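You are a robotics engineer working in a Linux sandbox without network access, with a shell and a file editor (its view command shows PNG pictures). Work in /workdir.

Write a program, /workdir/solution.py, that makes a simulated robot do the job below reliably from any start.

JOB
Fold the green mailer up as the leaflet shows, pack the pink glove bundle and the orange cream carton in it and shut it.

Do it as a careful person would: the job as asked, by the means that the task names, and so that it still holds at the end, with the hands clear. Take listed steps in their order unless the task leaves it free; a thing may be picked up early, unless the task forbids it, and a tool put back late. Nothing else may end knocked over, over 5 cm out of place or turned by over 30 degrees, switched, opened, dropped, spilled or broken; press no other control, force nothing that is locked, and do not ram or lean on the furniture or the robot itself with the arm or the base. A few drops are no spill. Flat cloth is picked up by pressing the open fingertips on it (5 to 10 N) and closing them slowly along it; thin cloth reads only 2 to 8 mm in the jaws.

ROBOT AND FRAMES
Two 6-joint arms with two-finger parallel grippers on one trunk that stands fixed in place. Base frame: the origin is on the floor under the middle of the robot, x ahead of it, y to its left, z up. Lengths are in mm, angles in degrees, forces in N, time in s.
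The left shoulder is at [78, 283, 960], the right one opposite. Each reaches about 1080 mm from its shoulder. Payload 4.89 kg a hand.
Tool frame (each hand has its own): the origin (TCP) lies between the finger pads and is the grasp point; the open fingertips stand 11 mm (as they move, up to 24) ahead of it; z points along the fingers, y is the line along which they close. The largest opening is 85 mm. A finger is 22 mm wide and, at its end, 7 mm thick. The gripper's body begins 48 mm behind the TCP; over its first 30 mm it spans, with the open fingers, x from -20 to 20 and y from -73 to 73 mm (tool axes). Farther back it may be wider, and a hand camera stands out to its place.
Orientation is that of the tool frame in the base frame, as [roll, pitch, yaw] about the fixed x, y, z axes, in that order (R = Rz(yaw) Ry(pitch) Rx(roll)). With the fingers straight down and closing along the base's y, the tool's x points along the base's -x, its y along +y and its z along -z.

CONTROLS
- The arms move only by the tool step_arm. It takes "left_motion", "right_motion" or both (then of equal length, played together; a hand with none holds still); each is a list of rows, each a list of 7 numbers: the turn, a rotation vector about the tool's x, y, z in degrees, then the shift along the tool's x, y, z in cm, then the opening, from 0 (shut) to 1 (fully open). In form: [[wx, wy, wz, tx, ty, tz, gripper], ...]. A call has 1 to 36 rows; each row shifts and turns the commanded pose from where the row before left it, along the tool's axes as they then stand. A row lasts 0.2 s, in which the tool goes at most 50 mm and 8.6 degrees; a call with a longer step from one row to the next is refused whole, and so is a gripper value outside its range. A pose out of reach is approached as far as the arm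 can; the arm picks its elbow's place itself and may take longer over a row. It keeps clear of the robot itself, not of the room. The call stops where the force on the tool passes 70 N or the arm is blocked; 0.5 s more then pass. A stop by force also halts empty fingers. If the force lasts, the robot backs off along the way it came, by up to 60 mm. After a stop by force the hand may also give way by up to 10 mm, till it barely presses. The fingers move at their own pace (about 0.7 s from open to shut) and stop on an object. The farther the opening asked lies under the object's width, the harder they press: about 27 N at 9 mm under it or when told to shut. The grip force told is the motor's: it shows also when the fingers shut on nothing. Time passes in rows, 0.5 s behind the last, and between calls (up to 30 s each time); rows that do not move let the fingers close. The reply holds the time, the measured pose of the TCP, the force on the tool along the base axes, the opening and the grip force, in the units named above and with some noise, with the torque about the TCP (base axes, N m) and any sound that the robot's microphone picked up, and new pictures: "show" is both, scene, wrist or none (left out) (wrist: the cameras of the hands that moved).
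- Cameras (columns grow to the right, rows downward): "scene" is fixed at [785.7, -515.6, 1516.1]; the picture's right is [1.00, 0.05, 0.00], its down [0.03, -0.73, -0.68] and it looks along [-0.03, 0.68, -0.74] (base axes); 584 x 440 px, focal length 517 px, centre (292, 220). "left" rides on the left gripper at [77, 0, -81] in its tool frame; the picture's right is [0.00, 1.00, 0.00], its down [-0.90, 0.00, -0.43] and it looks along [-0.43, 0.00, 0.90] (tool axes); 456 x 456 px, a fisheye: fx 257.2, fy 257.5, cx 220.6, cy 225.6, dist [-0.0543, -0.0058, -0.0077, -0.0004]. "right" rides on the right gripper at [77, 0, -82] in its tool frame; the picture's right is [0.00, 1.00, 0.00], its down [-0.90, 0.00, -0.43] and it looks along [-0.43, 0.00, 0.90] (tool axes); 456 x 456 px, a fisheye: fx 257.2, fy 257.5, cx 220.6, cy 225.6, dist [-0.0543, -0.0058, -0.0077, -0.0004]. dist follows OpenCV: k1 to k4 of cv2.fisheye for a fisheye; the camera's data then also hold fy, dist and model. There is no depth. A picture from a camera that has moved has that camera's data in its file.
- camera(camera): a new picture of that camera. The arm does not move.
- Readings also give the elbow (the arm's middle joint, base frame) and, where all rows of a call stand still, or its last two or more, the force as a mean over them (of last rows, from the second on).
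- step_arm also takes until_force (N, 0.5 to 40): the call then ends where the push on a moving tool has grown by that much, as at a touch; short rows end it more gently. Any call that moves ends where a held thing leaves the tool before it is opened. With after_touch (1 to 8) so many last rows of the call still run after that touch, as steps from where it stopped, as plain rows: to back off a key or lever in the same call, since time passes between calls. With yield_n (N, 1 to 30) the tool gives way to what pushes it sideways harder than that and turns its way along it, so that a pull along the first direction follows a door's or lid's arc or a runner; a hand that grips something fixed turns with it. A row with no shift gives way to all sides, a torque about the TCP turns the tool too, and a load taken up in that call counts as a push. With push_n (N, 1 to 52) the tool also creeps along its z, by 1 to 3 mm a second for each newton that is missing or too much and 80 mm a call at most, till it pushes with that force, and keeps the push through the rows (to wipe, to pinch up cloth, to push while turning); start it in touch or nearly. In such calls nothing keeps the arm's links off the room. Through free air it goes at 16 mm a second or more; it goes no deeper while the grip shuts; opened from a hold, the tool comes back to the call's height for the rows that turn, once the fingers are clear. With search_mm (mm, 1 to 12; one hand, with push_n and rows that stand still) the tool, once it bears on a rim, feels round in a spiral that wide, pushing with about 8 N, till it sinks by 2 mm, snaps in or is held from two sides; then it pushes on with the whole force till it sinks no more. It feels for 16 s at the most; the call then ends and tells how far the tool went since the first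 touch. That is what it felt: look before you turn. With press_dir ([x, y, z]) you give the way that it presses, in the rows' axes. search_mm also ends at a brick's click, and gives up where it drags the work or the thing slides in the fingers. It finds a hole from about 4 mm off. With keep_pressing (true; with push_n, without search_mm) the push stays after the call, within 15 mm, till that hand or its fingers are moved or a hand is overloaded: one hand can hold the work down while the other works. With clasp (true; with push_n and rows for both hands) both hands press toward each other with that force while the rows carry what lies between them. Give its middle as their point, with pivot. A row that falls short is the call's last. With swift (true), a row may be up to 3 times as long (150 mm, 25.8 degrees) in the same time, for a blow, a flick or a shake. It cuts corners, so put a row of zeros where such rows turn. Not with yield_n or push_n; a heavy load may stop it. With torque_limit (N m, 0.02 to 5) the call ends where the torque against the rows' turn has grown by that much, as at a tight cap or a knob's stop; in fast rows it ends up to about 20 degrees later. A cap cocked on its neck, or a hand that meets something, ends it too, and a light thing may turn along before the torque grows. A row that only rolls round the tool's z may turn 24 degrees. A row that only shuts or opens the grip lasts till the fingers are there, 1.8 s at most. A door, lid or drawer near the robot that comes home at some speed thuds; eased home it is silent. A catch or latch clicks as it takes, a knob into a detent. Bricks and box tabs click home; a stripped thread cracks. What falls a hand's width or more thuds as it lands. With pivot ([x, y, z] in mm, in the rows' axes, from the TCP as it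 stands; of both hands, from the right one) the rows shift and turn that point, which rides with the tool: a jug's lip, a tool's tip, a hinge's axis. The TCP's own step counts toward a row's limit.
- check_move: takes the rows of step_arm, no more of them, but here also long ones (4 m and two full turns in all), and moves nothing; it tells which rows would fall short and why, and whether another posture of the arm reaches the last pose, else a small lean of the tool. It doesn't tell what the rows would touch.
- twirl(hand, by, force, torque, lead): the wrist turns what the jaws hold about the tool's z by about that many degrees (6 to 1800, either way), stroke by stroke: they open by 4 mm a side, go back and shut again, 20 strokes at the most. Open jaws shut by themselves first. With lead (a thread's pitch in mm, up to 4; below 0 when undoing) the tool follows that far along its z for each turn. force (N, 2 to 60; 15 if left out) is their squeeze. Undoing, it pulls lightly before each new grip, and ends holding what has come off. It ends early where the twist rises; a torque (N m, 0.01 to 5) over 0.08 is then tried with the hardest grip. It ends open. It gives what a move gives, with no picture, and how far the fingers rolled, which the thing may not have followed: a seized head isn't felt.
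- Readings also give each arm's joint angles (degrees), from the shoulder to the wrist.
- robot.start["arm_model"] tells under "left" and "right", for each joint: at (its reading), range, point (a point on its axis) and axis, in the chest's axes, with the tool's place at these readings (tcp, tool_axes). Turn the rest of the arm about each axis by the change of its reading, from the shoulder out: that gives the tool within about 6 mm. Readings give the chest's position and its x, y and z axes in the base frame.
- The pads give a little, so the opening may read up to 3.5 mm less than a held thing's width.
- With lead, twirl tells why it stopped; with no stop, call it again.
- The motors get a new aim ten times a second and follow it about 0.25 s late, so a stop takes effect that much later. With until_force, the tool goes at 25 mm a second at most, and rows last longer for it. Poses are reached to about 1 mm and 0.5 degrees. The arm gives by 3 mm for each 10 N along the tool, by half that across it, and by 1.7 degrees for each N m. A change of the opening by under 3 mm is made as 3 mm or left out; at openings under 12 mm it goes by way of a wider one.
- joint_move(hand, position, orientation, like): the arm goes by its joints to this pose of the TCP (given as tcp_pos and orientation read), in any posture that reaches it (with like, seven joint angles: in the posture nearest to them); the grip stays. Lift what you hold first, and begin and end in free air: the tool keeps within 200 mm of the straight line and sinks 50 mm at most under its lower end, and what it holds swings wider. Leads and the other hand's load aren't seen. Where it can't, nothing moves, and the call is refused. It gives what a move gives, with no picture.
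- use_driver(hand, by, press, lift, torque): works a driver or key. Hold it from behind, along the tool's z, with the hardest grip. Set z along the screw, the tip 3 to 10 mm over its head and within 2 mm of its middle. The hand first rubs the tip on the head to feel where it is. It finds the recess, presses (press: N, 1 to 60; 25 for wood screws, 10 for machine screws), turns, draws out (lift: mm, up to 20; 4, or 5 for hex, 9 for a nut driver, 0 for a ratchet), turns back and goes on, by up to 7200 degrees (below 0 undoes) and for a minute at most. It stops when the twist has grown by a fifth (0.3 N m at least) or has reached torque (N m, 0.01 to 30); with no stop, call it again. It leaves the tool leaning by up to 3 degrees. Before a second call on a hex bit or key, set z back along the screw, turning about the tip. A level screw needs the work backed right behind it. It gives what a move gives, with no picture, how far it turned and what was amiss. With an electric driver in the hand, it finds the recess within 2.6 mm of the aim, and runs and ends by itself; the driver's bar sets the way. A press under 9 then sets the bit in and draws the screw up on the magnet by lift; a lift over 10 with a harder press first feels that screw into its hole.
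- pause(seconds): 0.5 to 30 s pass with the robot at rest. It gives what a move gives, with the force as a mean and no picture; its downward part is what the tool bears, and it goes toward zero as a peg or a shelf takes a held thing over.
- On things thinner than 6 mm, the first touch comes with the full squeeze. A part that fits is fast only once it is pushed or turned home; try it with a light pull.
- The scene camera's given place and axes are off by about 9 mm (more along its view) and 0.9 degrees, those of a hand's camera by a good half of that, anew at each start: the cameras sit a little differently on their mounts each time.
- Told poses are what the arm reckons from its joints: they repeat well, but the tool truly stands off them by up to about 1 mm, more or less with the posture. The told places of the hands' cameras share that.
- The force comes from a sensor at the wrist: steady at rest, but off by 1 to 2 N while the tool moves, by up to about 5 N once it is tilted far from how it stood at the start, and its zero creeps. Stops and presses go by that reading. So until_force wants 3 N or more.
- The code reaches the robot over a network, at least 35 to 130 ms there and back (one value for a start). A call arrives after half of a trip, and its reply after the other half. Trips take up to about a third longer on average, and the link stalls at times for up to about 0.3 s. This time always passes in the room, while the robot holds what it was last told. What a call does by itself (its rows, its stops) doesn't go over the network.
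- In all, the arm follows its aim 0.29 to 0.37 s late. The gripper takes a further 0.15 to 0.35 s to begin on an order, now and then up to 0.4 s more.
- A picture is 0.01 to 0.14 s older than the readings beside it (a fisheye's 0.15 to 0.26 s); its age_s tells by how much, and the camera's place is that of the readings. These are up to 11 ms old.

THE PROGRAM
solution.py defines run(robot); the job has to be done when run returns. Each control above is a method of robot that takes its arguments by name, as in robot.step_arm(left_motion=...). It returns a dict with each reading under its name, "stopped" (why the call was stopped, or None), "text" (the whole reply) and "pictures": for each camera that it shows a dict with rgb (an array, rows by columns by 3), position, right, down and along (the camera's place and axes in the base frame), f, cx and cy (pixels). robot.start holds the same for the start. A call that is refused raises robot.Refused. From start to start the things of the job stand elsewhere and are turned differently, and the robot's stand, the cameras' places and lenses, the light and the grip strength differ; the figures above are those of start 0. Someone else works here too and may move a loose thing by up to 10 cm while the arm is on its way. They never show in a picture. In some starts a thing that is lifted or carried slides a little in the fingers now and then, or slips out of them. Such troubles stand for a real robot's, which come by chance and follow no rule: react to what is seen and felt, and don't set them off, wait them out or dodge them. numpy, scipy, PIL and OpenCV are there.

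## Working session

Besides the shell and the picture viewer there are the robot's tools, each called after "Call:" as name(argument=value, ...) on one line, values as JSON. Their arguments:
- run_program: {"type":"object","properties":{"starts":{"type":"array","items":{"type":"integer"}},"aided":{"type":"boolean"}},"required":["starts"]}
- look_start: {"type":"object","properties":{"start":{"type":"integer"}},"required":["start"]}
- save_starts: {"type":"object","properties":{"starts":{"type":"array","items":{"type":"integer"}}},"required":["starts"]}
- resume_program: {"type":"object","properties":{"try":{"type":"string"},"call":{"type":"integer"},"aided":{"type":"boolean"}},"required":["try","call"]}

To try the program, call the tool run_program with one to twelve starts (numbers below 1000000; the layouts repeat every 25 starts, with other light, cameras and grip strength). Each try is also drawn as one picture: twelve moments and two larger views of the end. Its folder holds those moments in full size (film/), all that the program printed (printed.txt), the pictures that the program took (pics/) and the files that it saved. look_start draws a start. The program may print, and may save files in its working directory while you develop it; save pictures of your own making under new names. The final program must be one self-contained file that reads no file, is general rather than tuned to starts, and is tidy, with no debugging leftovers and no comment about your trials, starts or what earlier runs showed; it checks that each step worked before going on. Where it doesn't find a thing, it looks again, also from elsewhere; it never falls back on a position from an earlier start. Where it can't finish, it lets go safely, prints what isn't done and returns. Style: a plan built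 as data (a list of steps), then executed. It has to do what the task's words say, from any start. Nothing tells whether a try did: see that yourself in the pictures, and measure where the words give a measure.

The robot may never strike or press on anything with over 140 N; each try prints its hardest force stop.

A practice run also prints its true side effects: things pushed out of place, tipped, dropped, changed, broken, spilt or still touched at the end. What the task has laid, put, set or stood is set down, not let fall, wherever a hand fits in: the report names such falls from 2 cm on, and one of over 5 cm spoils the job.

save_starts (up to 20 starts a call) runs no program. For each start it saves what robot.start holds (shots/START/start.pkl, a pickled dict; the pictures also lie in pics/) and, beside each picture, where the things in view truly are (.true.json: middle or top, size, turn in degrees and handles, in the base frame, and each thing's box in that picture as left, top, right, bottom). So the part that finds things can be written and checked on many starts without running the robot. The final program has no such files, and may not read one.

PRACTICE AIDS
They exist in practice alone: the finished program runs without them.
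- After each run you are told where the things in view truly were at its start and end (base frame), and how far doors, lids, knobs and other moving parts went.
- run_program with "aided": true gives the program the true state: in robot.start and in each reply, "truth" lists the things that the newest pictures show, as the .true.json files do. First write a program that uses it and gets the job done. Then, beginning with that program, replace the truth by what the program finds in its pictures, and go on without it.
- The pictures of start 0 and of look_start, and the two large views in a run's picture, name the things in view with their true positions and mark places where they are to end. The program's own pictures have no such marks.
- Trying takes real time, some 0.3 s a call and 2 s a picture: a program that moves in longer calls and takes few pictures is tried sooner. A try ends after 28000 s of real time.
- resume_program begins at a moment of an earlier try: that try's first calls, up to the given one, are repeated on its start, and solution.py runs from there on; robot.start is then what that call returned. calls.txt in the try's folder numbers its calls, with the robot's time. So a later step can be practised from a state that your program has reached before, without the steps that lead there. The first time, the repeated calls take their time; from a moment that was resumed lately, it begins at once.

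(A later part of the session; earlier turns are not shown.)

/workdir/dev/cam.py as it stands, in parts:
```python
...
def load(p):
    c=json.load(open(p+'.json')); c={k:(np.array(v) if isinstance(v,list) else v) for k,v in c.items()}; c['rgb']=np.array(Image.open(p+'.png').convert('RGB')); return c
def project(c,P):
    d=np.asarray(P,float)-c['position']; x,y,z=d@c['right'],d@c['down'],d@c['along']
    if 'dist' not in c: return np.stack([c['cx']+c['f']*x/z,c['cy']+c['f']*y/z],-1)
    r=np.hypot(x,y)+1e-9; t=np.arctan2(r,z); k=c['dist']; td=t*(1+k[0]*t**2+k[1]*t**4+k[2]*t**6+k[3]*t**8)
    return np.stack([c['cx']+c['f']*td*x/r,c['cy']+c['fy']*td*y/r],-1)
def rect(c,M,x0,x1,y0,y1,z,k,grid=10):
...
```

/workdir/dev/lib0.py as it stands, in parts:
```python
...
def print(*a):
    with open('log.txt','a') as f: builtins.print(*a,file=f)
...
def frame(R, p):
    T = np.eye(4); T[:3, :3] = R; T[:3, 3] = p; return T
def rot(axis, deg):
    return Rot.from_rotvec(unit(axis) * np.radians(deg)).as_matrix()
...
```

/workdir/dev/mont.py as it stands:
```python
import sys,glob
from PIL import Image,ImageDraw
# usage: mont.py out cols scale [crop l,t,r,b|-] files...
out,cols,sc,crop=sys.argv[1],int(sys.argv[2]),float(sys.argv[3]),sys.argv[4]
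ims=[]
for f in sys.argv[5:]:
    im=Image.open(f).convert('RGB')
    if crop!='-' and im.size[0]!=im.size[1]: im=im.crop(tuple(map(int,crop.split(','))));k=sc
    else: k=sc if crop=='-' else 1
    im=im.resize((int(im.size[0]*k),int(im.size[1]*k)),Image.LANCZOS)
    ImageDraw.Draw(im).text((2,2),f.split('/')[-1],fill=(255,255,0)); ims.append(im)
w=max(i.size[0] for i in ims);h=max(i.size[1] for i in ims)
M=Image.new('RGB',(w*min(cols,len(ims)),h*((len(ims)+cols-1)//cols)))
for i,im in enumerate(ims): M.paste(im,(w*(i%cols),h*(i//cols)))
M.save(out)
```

Call:
resume_program(try="010_start19", call=50, aided=true)

```text
start 19: the program ran to its end; ended at 253 s after 53 calls; force stops 0; side effects: mailer is still touched; picture: runs/011_start19/film.png
truly, at the start (base frame, mm): green mailer middle [672.0, 123.0, 731.0], turned -43.0 degrees; pink glove bundle middle [915.0, -111.0, 743.0], turned -45.0 degrees; green mailer inside top [675.0, 126.0, 733.0], turned -43.0 degrees; orange cream carton middle [1014.0, -12.0, 743.0], turned -45.0 degrees; green mailer left lid wing middle [719.0, 319.0, 731.0], turned to 0.0 degrees (shut 90.0, open 0.0); green mailer left back ear middle [651.0, 262.0, 731.0], turned to 0.0 degrees (shut 90.0, open 0.0); green mailer left inner wall middle [534.0, 253.0, 731.0], turned to 0.0 degrees (shut 90.0, open 0.0); green mailer left wall top middle [559.0, 230.0, 731.0], turned to 0.0 degrees (shut 90.0, open 0.0); green mailer lid middle [792.0, 250.0, 731.0], turned to -0.0 degrees (shut 90.0, open 0.0); green mailer left outer wall middle [585.0, 206.0, 731.0], turned to -0.0 degrees (shut 90.0, open 0.0); green mailer back wall middle [732.0, 187.0, 731.0], turned to -0.0 degrees (shut 90.0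, open 0.0); green mailer tuck flap middle [848.0, 310.0, 731.0], turned to -0.0 degrees (shut 90.0, open 0.0); green mailer left front ear middle [532.0, 136.0, 731.0], turned to -0.0 degrees (shut 90.0, open 0.0); stock card middle [959.0, -479.0, 851.0], turned -131.0 degrees; green mailer right lid wing middle [865.0, 181.0, 731.0], turned to 0.0 degrees (shut 90.0, open 0.0); green mailer right back ear middle [811.0, 111.0, 731.0], turned to 0.0 degrees (shut 90.0, open 0.0)
truly, at the end (base frame, mm): green mailer middle [653.0, 97.0, 731.0], turned -43.0 degrees; pink glove bundle middle [915.0, -111.0, 743.0], turned -45.0 degrees; green mailer inside top [655.0, 100.0, 733.0], turned -43.0 degrees; orange cream carton middle [1014.0, -12.0, 743.0], turned -45.0 degrees; green mailer left outer wall middle [565.0, 179.0, 732.0], turned to 0.4 degrees (shut 90.0, open 0.0); green mailer left front ear middle [523.0, 119.0, 757.0], turned to -1.5 degrees (shut 90.0, open 0.0); green mailer left wall top middle [539.0, 202.0, 732.0], turned to -0.0 degrees (shut 90.0, open 0.0); green mailer right front ear middle [684.0, -31.0, 757.0], turned to 0.0 degrees (shut 90.0, open 0.0); green mailer front wall middle [603.0, 44.0, 758.0], turned to 58.8 degrees (shut 90.0, open 0.0); green mailer left back ear middle [631.0, 235.0, 732.0], turned to 0.0 degrees (shut 90.0, open 0.0); green mailer left inner wall middle [514.0, 226.0, 732.0], turned to -0.0 degrees (shut 90.0, open 0.0); green mailer back wall middle [713.0, 162.0, 731.0], turned to -0.0 degrees (shut 90.0, open 0.0); green mailer right outer wall middle [741.0, 15.0, 732.0], turned to 0.0 degrees (shut 90.0, open 0.0); green mailer right wall top middle [766.0, -8.0, 732.0], turned to -0.0 degrees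 (shut 90.0, open 0.0); green mailer left lid wing middle [698.0, 293.0, 732.0], turned to 0.0 degrees (shut 90.0, open 0.0); green mailer right inner wall middle [791.0, -32.0, 732.0], turned to -0.0 degrees (shut 90.0, open 0.0)
truly, parts that move: green mailer left lid wing turns from 90 (shut) to 0 (open) degrees: 0 at the start, 0 to 0 on the way, 0 at the end; green mailer left back ear turns from 90 (shut) to 0 (open) degrees: 0 at the start, 0 to 0 on the way, 0 at the end; green mailer left inner wall turns from 90 (shut) to 0 (open) degrees: 0 at the start, 0 to 0 on the way, -0 at the end; green mailer left wall top turns from 90 (shut) to 0 (open) degrees: 0 at the start, 0 to 0 on the way, -0 at the end; green mailer lid turns from 90 (shut) to 0 (open) degrees: -0 at the start, -0 to 0.1 on the way, 0.1 at the end; green mailer left outer wall turns from 90 (shut) to 0 (open) degrees: -0 at the start, -0 to 0.4 on the way, 0.4 at the end; green mailer back wall turns from 90 (shut) to 0 (open) degrees: -0 at the start, -0 to 0.5 on the way, -0 at the end; green mailer tuck flap turns from 90 (shut) to 0 (open) degrees: -0 at the start, -0 to -0 on the way, -0 at the end
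```

```bash
cd /workdir; d=$(ls -d runs/* | tail -1); cat $d/log.txt; python3 dev/mont.py tmp/a.png 3 1 - $(ls $d/pics/*left.png | tail -3)
```

```text
[1] look 120 ([649.0, 97.0, 731.0], -42.0, 0) fw=116
[3] look free ([649.0, 97.0, 731.0], -42.0, 0) fw=62
[4] in | l F[-1.5  0.6 23.4] | r p[-58.7 -29.7  52.6] e[-0.3  0.3 -0.9] F[-1.3  0.3  2.9] w0.0
[4] 30s | l p[25.9 -0.4 16.5] e[0.2 0.3 0. ] F[-1.   0.3 23.8] w85.6 | r p[-58.6 -29.9  52.5] e[-0.1  0.1 -1. ] F[-1.  -0.2  2. ] w0.0
[5] look  ([649.0, 97.0, 731.0], -42.0, 0) fw=118
[6] out | l F[-1.   0.4 24.1] | r p[-114.   -30.    45.9] e[-0.3 -0.  -1.2] F[ 1.7 -0.9 -0.5] w0.0
[7] look after 30 s ([649.0, 97.0, 731.0], -42.0, 0) fw=70
[16] look after cycles ([649.0, 97.0, 731.0], -42.0, 0) fw=70
[17] look later ([649.0, 97.0, 731.0], -42.0, 0) fw=70
[18] in | l F[-0.8  0.2 23.5] | r p[-49.3 -30.   45.5] e[-0.4 -0.  -1.2] F[-0.7  0.3  2.7] w0.0
[19] look  ([649.0, 97.0, 731.0], -42.0, 0) fw=133
[21] look free ([649.0, 97.0, 731.0], -42.0, 0) fw=74
   stopped: 24 row 3 (left hand): the force on the tool changed by
[25] hold | l p[-1.1 70.1 16.8] e[0. 0. 0.] F[ 0.1 -0.4 18.7] w85.6 | r F[ 1.1 -0.9 -0.8]
[26] ear start | l F[-1.3  0.7 19.2] | r p[-139.8  -51.2   75.2] e[-53.9  73.5  36.9] F[ 0.3 -0.2 -0.7] w0.0
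[28] ear90 | l F[-1.2  0.9 19. ] | r p[-136.5  -42.5   86. ] e[-114.9   62.2   29.8] F[ 1. -1. -1.] w0.0
[29] look  ([652.0, 97.0, 731.0], -43.0, 0) fw=59 lfe=-2
[31] look free ([652.0, 97.0, 731.0], -43.0, 0) fw=59 lfe=-2
[33] ear130 | l F[-1.2  0.4 18.9] | r p[-152.   -35.3   64.9] e[-129.4   41.9    9. ] F[ 1.1 -0.8 -0.8] w0.0
[34] look  ([652.0, 97.0, 731.0], -43.0, 0) fw=59 lfe=-2
[36] look free ([652.0, 97.0, 731.0], -43.0, 0) fw=59 lfe=-2
[38] ear150 | l F[-1.3  0.5 19. ] | r p[-158.8  -40.1   51.5] e[-127.5   24.1   -2. ] F[ 1.9 -0.3 -0.3] w0.0
[39] look  ([652.0, 97.0, 731.0], -43.0, 0) fw=59 lfe=-2
[41] look free ([653.0, 97.0, 731.0], -43.0, 0) fw=59 lfe=-2
[43] ear165 | l F[-1.1  0.3 18.8] | r p[-163.6  -47.6   42. ] e[-122.3    9.3   -8.7] F[ 1.1 -0.3 -0.5] w0.0
[44] look  ([653.0, 97.0, 731.0], -43.0, 0) fw=59 lfe=-2
[46] look free ([653.0, 97.0, 731.0], -43.0, 0) fw=59 lfe=-2
[48] ear175 | l F[-1.   0.4 18.9] | r p[-164.8  -54.1   37.3] e[-116.4   -0.2  -11.4] F[ 1.3 -0.8 -0.2] w0.0
[49] look  ([653.0, 97.0, 731.0], -43.0, 0) fw=59 lfe=-2
[51] look free ([653.0, 97.0, 731.0], -43.0, 0) fw=59 lfe=-2
```

View /workdir/tmp/a.png

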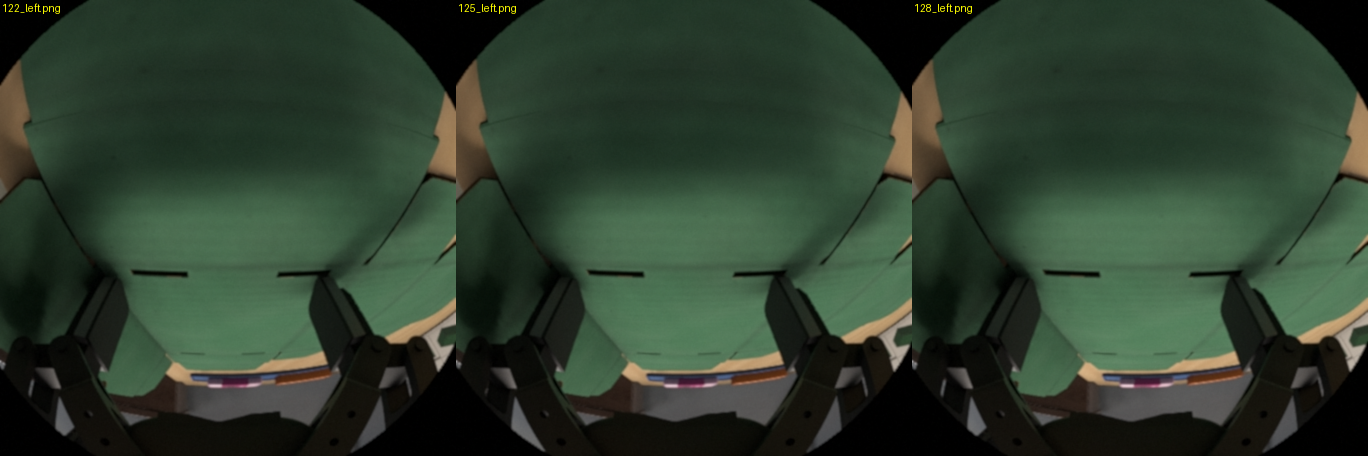

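```bash
cd /workdir
cat > tmp/ba.py <<'E'
import sys; sys.path.insert(0,'dev')
from cam import *; from lib0 import frame,rot,Rot
from scipy.optimize import least_squares
from scipy.ndimage import map_coordinates
np.set_printoptions(precision=2,suppress=True,linewidth=200)
M=frame(rot((0,0,1),46.6),(671.8,123.2,730))
cs=[load(f'runs/003_start19/pics/{n:03d}_left') for n in (0,2,4,7,9,11,14)]
H=np.array([(-119.5,12),(-119.5,85),(-117,85),(-115,112),(-102,135),(-63,135),(-58,131),(-58,151.4),(-54.5,151.4),(-52,219),(-43,219),(-19,219),(19,219),(43,219),(52,219),(54.5,151.4),(58,151.4),(58,131),(63,135),(102,135),(115,112),(117,85),(121,78),(125,92),(133,103),(147,116),(168,130),(202,130),(220,77),(229,72),(263,72),(273,70),(280,64),(284,57),(285,48),(285,0)],float)
skip={1,5,7,10,12,15,17,21,28}
def pts(H):
    P=[];N=[]
    for s in (1,-1):
        for i in range(len(H)-1):
            if i in skip: continue
            n=max(2,int(np.linalg.norm(H0[i+1]-H0[i])/4)); t=(np.arange(n)+.5)/n
            if i in(6,): t=.4+.5*t
            if i in(16,): t=.1+.5*t
            a,b=H[i]*[1,s],H[i+1]*[1,s]; d=(b-a)/np.linalg.norm(b-a)
            P+=list(a+t[:,None]*(b-a)); N+=[np.array([-d[1],d[0]])*s]*n
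    return np.c_[P,np.full(len(P),2.8)],np.c_[N,np.zeros(len(P))]
H0=H.copy()
def cam(c,x):
    c=dict(c); A=np.c_[c['right'],c['down'],c['along']]; c['position']=c['position']+A@x[:3]; A=A@Rot.from_rotvec(np.radians(x[3:6])).as_matrix(); c['right'],c['down'],c['along']=A.T
    c['f']*=1+x[6]/100; c['fy']*=1+x[6]/100; return c
W=lambda P:P@M[:3,:3].T+M[:3,3]
x=np.zeros(7+H.size)
for it,R in enumerate((12,8,5,3,3,3)):
    P,N=pts(H0+x[7:].reshape(-1,2)); obs=[]
    for c in cs:
        cc=cam(c,x); uv=project(cc,W(P)); tv=project(cc,W(P+np.cross(N,[0,0,1])))-uv; n=np.c_[-tv[:,1],tv[:,0]]; n/=np.linalg.norm(n,axis=1)[:,None]; n*=np.sign(np.sum(n*(project(cc,W(P+N))-uv),1))[:,None]
        im=c['rgb'].astype(float); g=im[...,1]-im[...,0]
        s=np.arange(-R,R+.01,.25); q=uv[:,None]+s[None,:,None]*n[:,None]; v=map_coordinates(g,[q[...,1]-.5,q[...,0]-.5],order=1)
        d=-(v[:,4:]-v[:,:-4]); k=d.argmax(1); w=np.clip(d-0.6*d.max(1)[:,None],0,None); off=(w*s[2:-2]).sum(1)/(w.sum(1)+1e-9)
        ok=(v[:,0]>15)&(v[:,-1]<-12)
        obs.append((ok,(uv+off[:,None]*n)[ok],n[ok]))
    def res(x):
        P,N=pts(H0+x[7:].reshape(-1,2))
        return np.concatenate([np.sum((project(cam(c,x),W(P[ok]))-o)*n,1) for c,(ok,o,n) in zip(cs,obs)]+[x[7:]*(3 if it<2 else .1)])
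    r=least_squares(res,x,loss='soft_l1',f_scale=.5); x=r.x; print(x[:7],np.std(r.fun),len(r.fun))
print([tuple(map(float,p.round(1))) for p in H0+x[7:].reshape(-1,2)])
c=[cam(c,x) for c in cs]
a=rect(c[3],M,-130,-10,70,160,2.8,6); b=rect(c[5],M,50,170,60,150,2.8,6); d=rect(c[2],M,-65,55,140,230,2.8,6); e=rect(c[4],M,175,295,45,135,2.8,6)
Image.fromarray(np.vstack([np.hstack([a,b]),np.hstack([d,e])])).save('tmp/a.png')
E
python3 tmp/ba.py
python3 - <<'E'
import sys; sys.path.insert(0,'dev')
from cam import *
T=[]
for s in range(25):
    c=load(f'shots/{s}/pics/000_scene'); im=rect(c,np.eye(4),100,1400,-800,900,730,0.22,grid=0)
    im=np.ascontiguousarray(np.rot90(im)); cv2.putText(im,str(s),(3,15),0,0.5,(255,255,0))
    for y in (420,-420): cv2.circle(im,(int((900-y)*.22),int((1400-60)*.22)),int(915*.22),(255,0,0) if y>0 else (0,255,255))
    T.append(im)
Image.fromarray(np.vstack([np.hstack(T[i*5:i*5+5]) for i in range(5)])).save('tmp/b.png')
E
```

```text
[0.51 0.55 7.66 0.3  0.24 0.1  0.1 ] 1.1792888513467417 1463
[0.5  0.57 7.53 0.3  0.24 0.11 0.11] 0.6897315921140769 1477
[ 0.35  0.16  7.78  0.25  0.28  0.13 -0.01] 0.548710885950059 1628
[ 0.45  0.25  8.04  0.27  0.27  0.12 -0.07] 0.5246678324570182 1698
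[ 0.44  0.24  8.1   0.26  0.27  0.12 -0.08] 0.5203608511252391 1684
[ 0.45  0.24  8.14  0.26  0.27  0.13 -0.09] 0.5163699457026742 1688
[(-120.0, 12.0), (-119.6, 85.0), (-117.9, 85.1), (-116.2, 111.5), (-101.8, 137.2), (-63.4, 137.2), (-58.7, 131.1), (-58.6, 151.6), (-54.7, 151.9), (-51.4, 218.4), (-43.1, 218.9), (-19.1, 218.7), (18.9, 218.9), (42.9, 218.8), (50.2, 218.8), (53.4, 151.3), (57.1, 151.2), (57.6, 130.9), (62.5, 137.0), (101.0, 137.0), (114.9, 112.4), (116.7, 84.9), (121.0, 78.0), (126.2, 92.9), (133.7, 104.1), (146.2, 116.2), (167.9, 130.8), (203.4, 130.7), (222.2, 77.9), (228.9, 72.7), (264.8, 72.3), (273.0, 70.1), (280.0, 65.0), (284.6, 57.5), (285.8, 48.8), (285.1, -0.1)]
```

View /workdir/tmp/a.png

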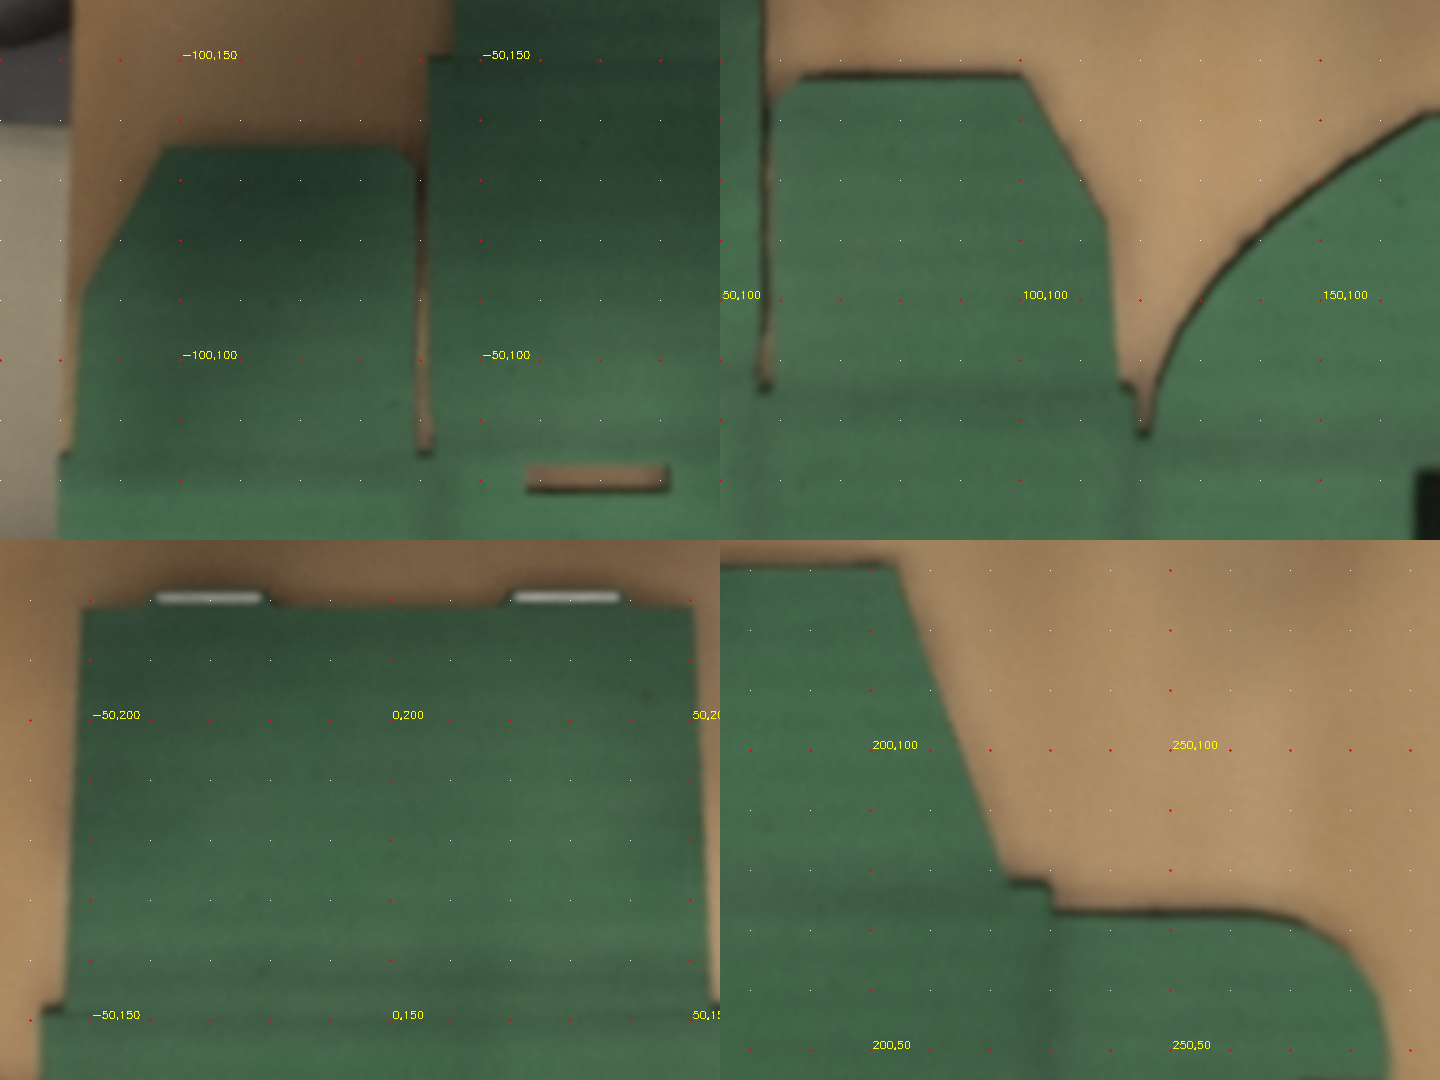

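View /workdir/tmp/b.png

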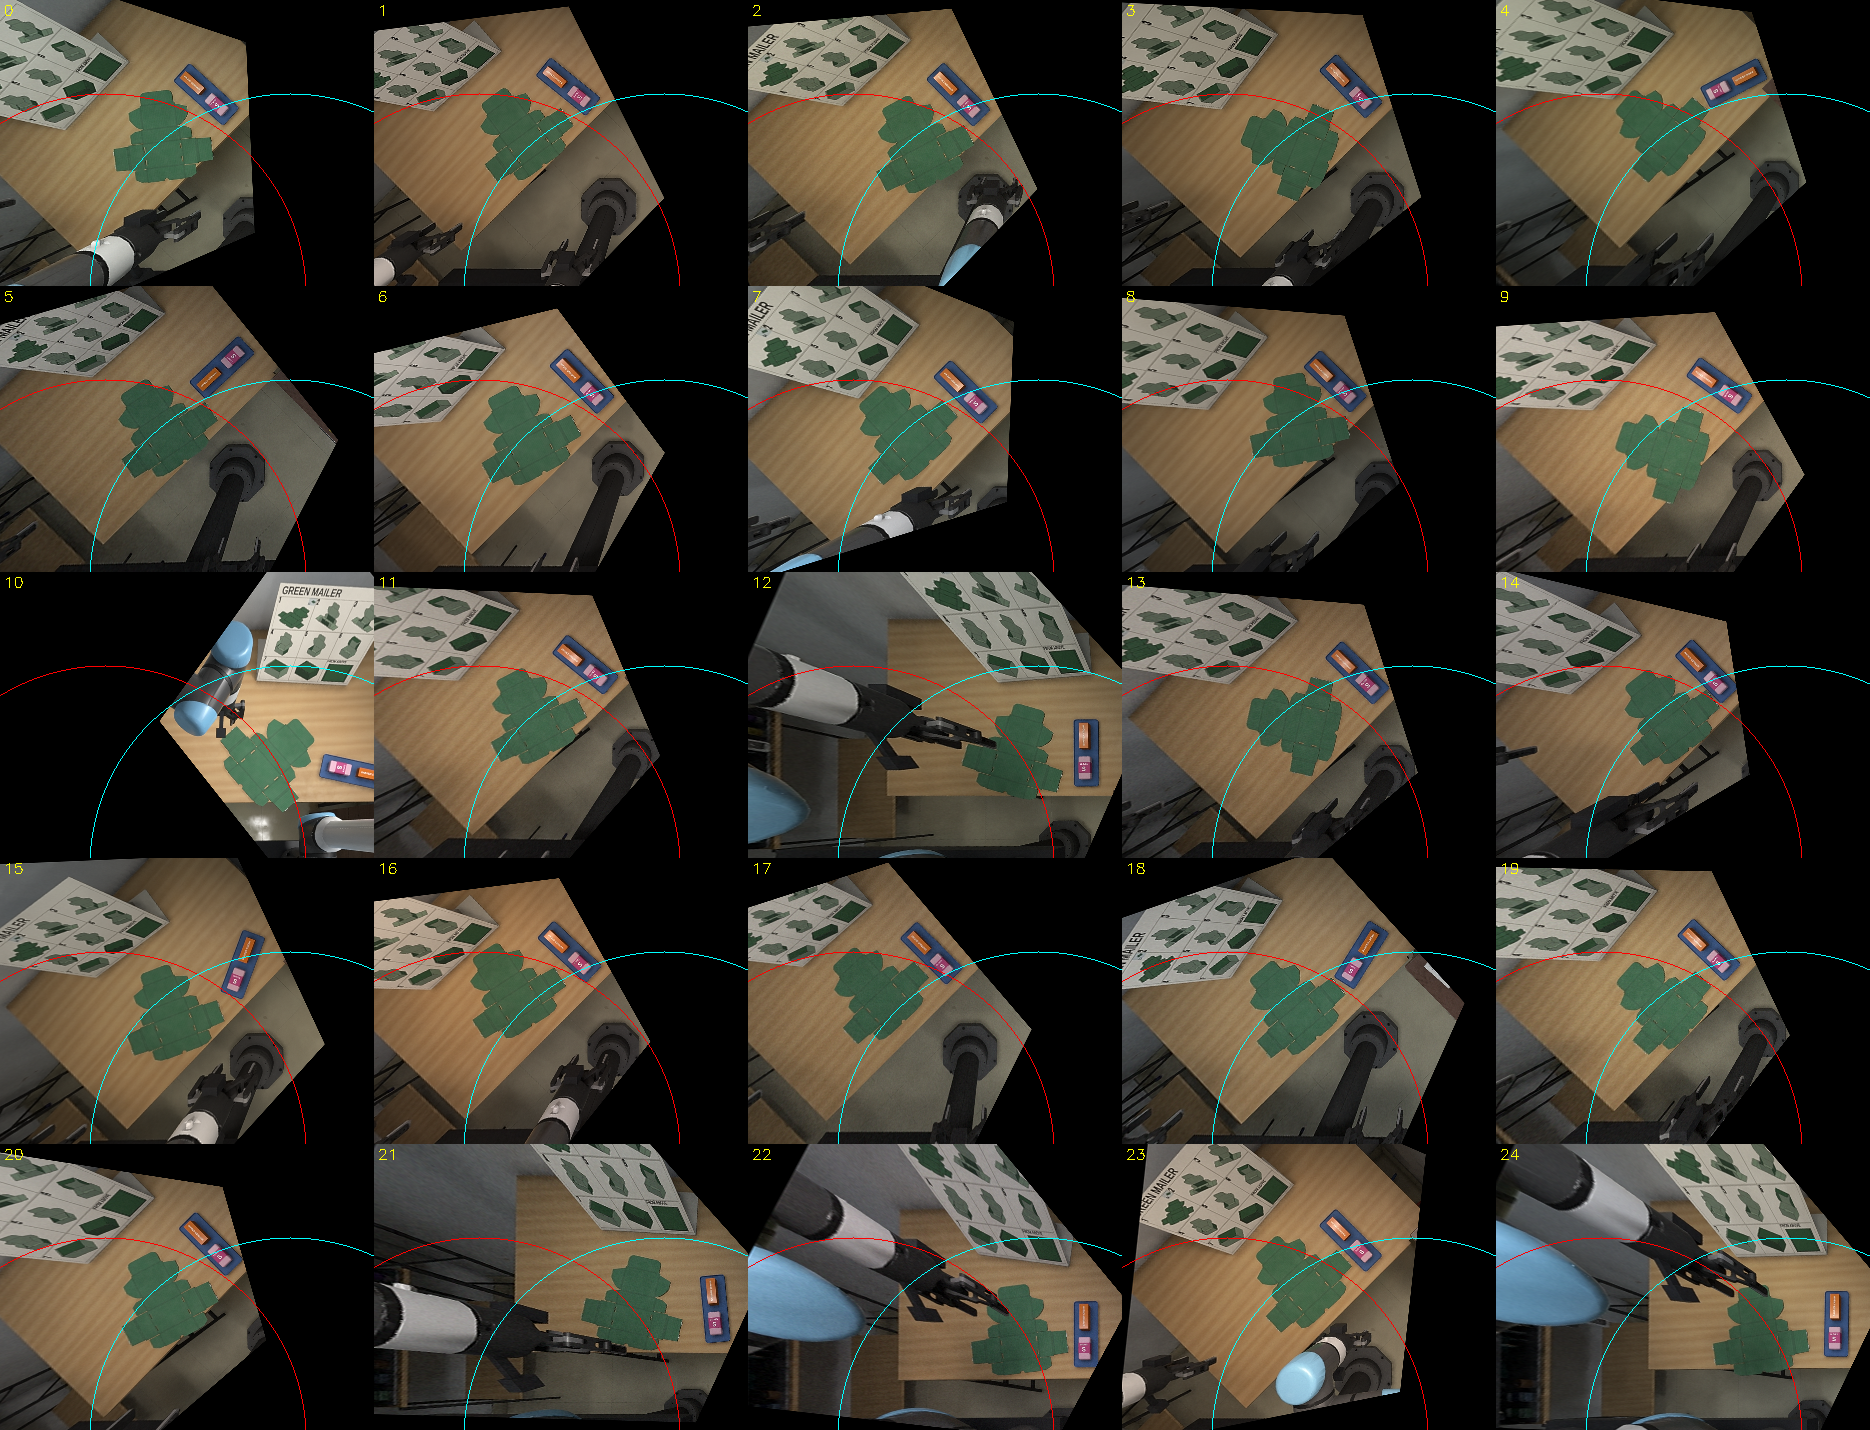

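```bash
cd /workdir && ls -la . dev tmp runs && cat dev/lib0.py
```

```text
.:
total 44
drwxr-xr-x  8 agent agent 4096 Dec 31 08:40 .
drwxr-xr-x 22 root  root  4096 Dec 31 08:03 ..
drwxr-xr-x  2 agent agent 4096 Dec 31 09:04 dev
drwxr-xr-x  2 agent agent 4096 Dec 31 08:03 pics
drwxr-xr-x 15 agent agent 4096 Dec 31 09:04 runs
drwxr-xr-x 27 agent agent 4096 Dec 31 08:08 shots
-rw-r--r--  1 agent agent 7925 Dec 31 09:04 solution.py
drwxr-xr-x  3 agent agent 4096 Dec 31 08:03 start0
drwxr-xr-x  2 agent agent 4096 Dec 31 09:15 tmp

dev:
total 48
drwxr-xr-x 2 agent agent 4096 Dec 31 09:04 .
drwxr-xr-x 8 agent agent 4096 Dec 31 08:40 ..
-rw-r--r-- 1 agent agent 1274 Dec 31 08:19 cam.py
-rw-r--r-- 1 agent agent  717 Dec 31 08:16 e1.py
-rw-r--r-- 1 agent agent 1554 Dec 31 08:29 e2.py
-rw-r--r-- 1 agent agent 2190 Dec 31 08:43 e3.py
-rw-r--r-- 1 agent agent 1166 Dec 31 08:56 e4.py
-rw-r--r-- 1 agent agent 1765 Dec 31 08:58 e5.py
-rw-r--r-- 1 agent agent 2208 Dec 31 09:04 e6.py
-rw-r--r-- 1 agent agent 5717 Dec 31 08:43 lib0.py
-rw-r--r-- 1 agent agent  740 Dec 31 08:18 mont.py

runs:
total 60
drwxr-xr-x 15 agent agent 4096 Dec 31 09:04 .
drwxr-xr-x  8 agent agent 4096 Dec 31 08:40 ..
drwxr-xr-x  4 agent agent 4096 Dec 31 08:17 003_start19
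drwxr-xr-x  4 agent agent 4096 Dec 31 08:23 004_start14
drwxr-xr-x  4 agent agent 4096 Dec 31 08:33 005_start14
drwxr-xr-x  4 agent agent 4096 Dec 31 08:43 006_start14
drwxr-xr-x  4 agent agent 4096 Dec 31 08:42 006_start18
drwxr-xr-x  4 agent agent 4096 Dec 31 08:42 006_start7
drwxr-xr-x  4 agent agent 4096 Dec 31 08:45 007_start14
drwxr-xr-x  4 agent agent 4096 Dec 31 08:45 007_start18
drwxr-xr-x  4 agent agent 4096 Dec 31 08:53 008_start14
drwxr-xr-x  4 agent agent 4096 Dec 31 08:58 009_start14
drwxr-xr-x  4 agent agent 4096 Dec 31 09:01 010_start18
drwxr-xr-x  4 agent agent 4096 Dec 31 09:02 010_start19
drwxr-xr-x  4 agent agent 4096 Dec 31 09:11 011_start19

tmp:
total 13596
drwxr-xr-x 2 agent agent    4096 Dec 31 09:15 .
drwxr-xr-x 8 agent agent    4096 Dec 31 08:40 ..
-rw-r--r-- 1 agent agent  784555 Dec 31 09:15 a.png
-rw-r--r-- 1 agent agent 3008430 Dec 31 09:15 b.png
-rw-r--r-- 1 agent agent    2876 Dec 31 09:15 ba.py
-rw-r--r-- 1 agent agent 1029377 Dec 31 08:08 leaf.png
-rw-r--r-- 1 agent agent 3127436 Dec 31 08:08 m0.png
-rw-r--r-- 1 agent agent 3263332 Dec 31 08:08 m1.png
-rw-r--r-- 1 agent agent 2682201 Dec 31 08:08 m2.png
-rw-r--r-- 1 agent agent    1095 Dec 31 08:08 tab.py
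import numpy as np, cv2, pickle
from scipy.spatial.transform import Rotation as Rot
np.set_printoptions(precision=1, suppress=True, linewidth=200)
HANDS = ("left", "right")
import builtins
def print(*a):
    with open('log.txt','a') as f: builtins.print(*a,file=f)
def unit(v):
    v = np.asarray(v, float); return v / np.linalg.norm(v)
def frame(R, p):
    T = np.eye(4); T[:3, :3] = R; T[:3, 3] = p; return T
def rot(axis, deg):
    return Rot.from_rotvec(unit(axis) * np.radians(deg)).as_matrix()
def shift(*p):
    return frame(np.eye(3), p)
def turn(axis, deg, about=(0, 0, 0)):
    R = rot(axis, deg); a = np.asarray(about, float); return frame(R, a - R @ a)
def axes(z, x):
    z = unit(z); x = np.asarray(x, float); x = unit(x - z * (x @ z)); return np.c_[x, np.cross(z, x), z]
def ahead(w):
    y = 37.0 - (85.3 - w) / 2
    return 11.0 + np.sqrt(57.5**2 - y**2) - 44.0
def place(R, point, at):
    return frame(R, np.asarray(at, float) - R @ np.asarray(point, float))
def blend(A, B, s):
    d = Rot.from_matrix(A[:3, :3].T @ B[:3, :3]).as_rotvec()
    return frame(A[:3, :3] @ Rot.from_rotvec(d * s).as_matrix(), A[:3, 3] + s * (B[:3, 3] - A[:3, 3]))
def gap(A, B):
    return np.linalg.norm(A[:3, 3] - B[:3, 3]), np.degrees(Rot.from_matrix(A[:3, :3].T @ B[:3, :3]).magnitude())
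class Rig:
    def __init__(s, robot):
        s.r = robot; s.last = robot.start; s.n = 0
        s.cmd = {h: s.pose(h) for h in HANDS}
        s.w = {h: (85.0 if s.last[h + "_grip_width"] > 83 else 0.0 if s.last[h + "_grip_width"] < 4 else s.last[h + "_grip_width"]) for h in HANDS}
        s.M = np.eye(4); s.things = {}; s.shots = []
        s.note(s.last)
    def note(s, r):
        s.seen = {t['name']: t for t in r.get('truth') or []}
        s.things.update(s.seen)
    def pose(s, h):
        return frame(Rot.from_euler("xyz", s.last[h + "_orientation"], degrees=True).as_matrix(), s.last[h + "_tcp_pos"])
    def loc(s, h): return np.linalg.inv(s.M) @ s.pose(h)
    def cl(s, h): return np.linalg.inv(s.M) @ s.cmd[h]
    def force(s, h): return s.M[:3, :3].T @ np.array(s.last[h + "_ft_force"])
    def go(s, left=None, right=None, wl=None, wr=None, mm=40., deg=8., rest=0, say=None, **kw):
        P = {}; W = {}
        for h, p, w in (("left", left, wl), ("right", right, wr)):
            if p is None and w is None: continue
            if w is not None: s.w[h] = w
            P[h] = [s.cmd[h]] if p is None else [s.M @ q for q in (p if isinstance(p, list) else [p])]
        n = max(len(p) for p in P.values())
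        for h in P: P[h] = [s.cmd[h]] + P[h] + [P[h][-1]] * (n - len(P[h]))
        Q = {h: [s.cmd[h]] for h in P}
        for i in range(n):
            k = max(1, int(np.ceil(max(max(g[0] / mm, g[1] / deg) for g in (gap(P[h][i], P[h][i + 1]) for h in P)) - 1e-6)))
            for h in P: Q[h] += [blend(P[h][i], P[h][i + 1], (j + 1) / k) for j in range(k)]
        for h in P: Q[h] += [Q[h][-1]] * rest
        N = len(Q[h]) - 1 if h in Q else len(list(Q.values())[0]) - 1
        for a in range(0, N, 36):
            b = min(N, a + 36); args = {}
            for h in Q:
                rows = []
                for i in range(a, b):
                    D = np.linalg.inv(Q[h][i]) @ Q[h][i + 1]
                    rows.append([float(round(v, 6)) for v in (*Rot.from_matrix(D[:3, :3]).as_rotvec(degrees=True), *(D[:3, 3] / 10), s.w[h] / 85.)])
                args[h + "_motion"] = rows
            s.last = s.r.step_arm(**args, **kw); s.n += 1
            for h in Q: s.cmd[h] = Q[h][b]
            if s.last['stopped'] or 'push_n' in kw or 'yield_n' in kw:
                for h in Q: s.cmd[h] = s.pose(h)
            if s.last['stopped']:
                print('   stopped:', s.n, s.last['stopped'][11:62]); break
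        if say is not None: s.say(say, list(P))
        return s.last
    def say(s, tag, hs=HANDS):
        print(f"[{s.n}] {tag}", *[f"| {h[0]} p{s.loc(h)[:3,3]} e{s.loc(h)[:3,3]-s.cl(h)[:3,3]} F{s.force(h)} w{s.last[h+'_grip_width']}" if h in hs else f"| {h[0]} F{s.force(h)}" for h in HANDS], *[l for l in s.last['text'].split('\n') if 'sound' in l or 'heard' in l])
    def look(s, *cams, tag=''):
        seen = {}
        for c in cams or ('scene',):
            r = s.r.camera(camera=c); s.n += 1; s.note(r); seen.update(s.seen)
        m = seen.get('green mailer')
        print(f"[{s.n}] look {tag}", m and (m['centre'], m['yaw'], m['tilt']), ' '.join(f"{''.join(w[0] for w in n.split()[2:])}={t['now']:.0f}" for n, t in sorted(seen.items()) if 'now' in t and n.startswith('green') and abs(t['now'])>0.6))
        return r
    def true_frame(s):
        L = {'left outer wall': (0, 88.3), 'right outer wall': (0, -88.3), 'front wall': (-56.5, 0), 'back wall': (56.5, 0)}
        F = {'left inner wall': (0, 158.1), 'right inner wall': (0, -158.1), 'left wall top': (0, 151.4), 'right wall top': (0, -151.4), 'lid': (119.5, 0), 'tuck flap': (229.1, 0), 'left lid wing': (172.9, 77), 'right lid wing': (172.9, -77), 'left front ear': (-88.8, 85), 'right front ear': (-88.8, -85), 'left back ear': (88.8, 85), 'right back ear': (88.8, -85)}
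        if all(abs(t.get('now', 0)) < 2 for n, t in s.things.items() if n.startswith('green')): L.update(F)
        a = [(0, 0)]; b = [s.things['green mailer']['centre'][:2]]
        for n, p in L.items():
            if 'green mailer ' + n in s.things: a.append(p); b.append(s.things['green mailer ' + n]['pivot'][:2])
        a = np.array(a) @ [1, 1j]; b = np.array(b) @ [1, 1j]
        r = np.sum((b - b.mean()) * np.conj(a - a.mean())); r /= abs(r); c = b.mean() - r * a.mean()
        s.M = frame(rot((0, 0, 1), np.degrees(np.angle(r))), (c.real, c.imag, 730.))
        print('frame', s.M[:3, 3], np.degrees(np.angle(r)))
```

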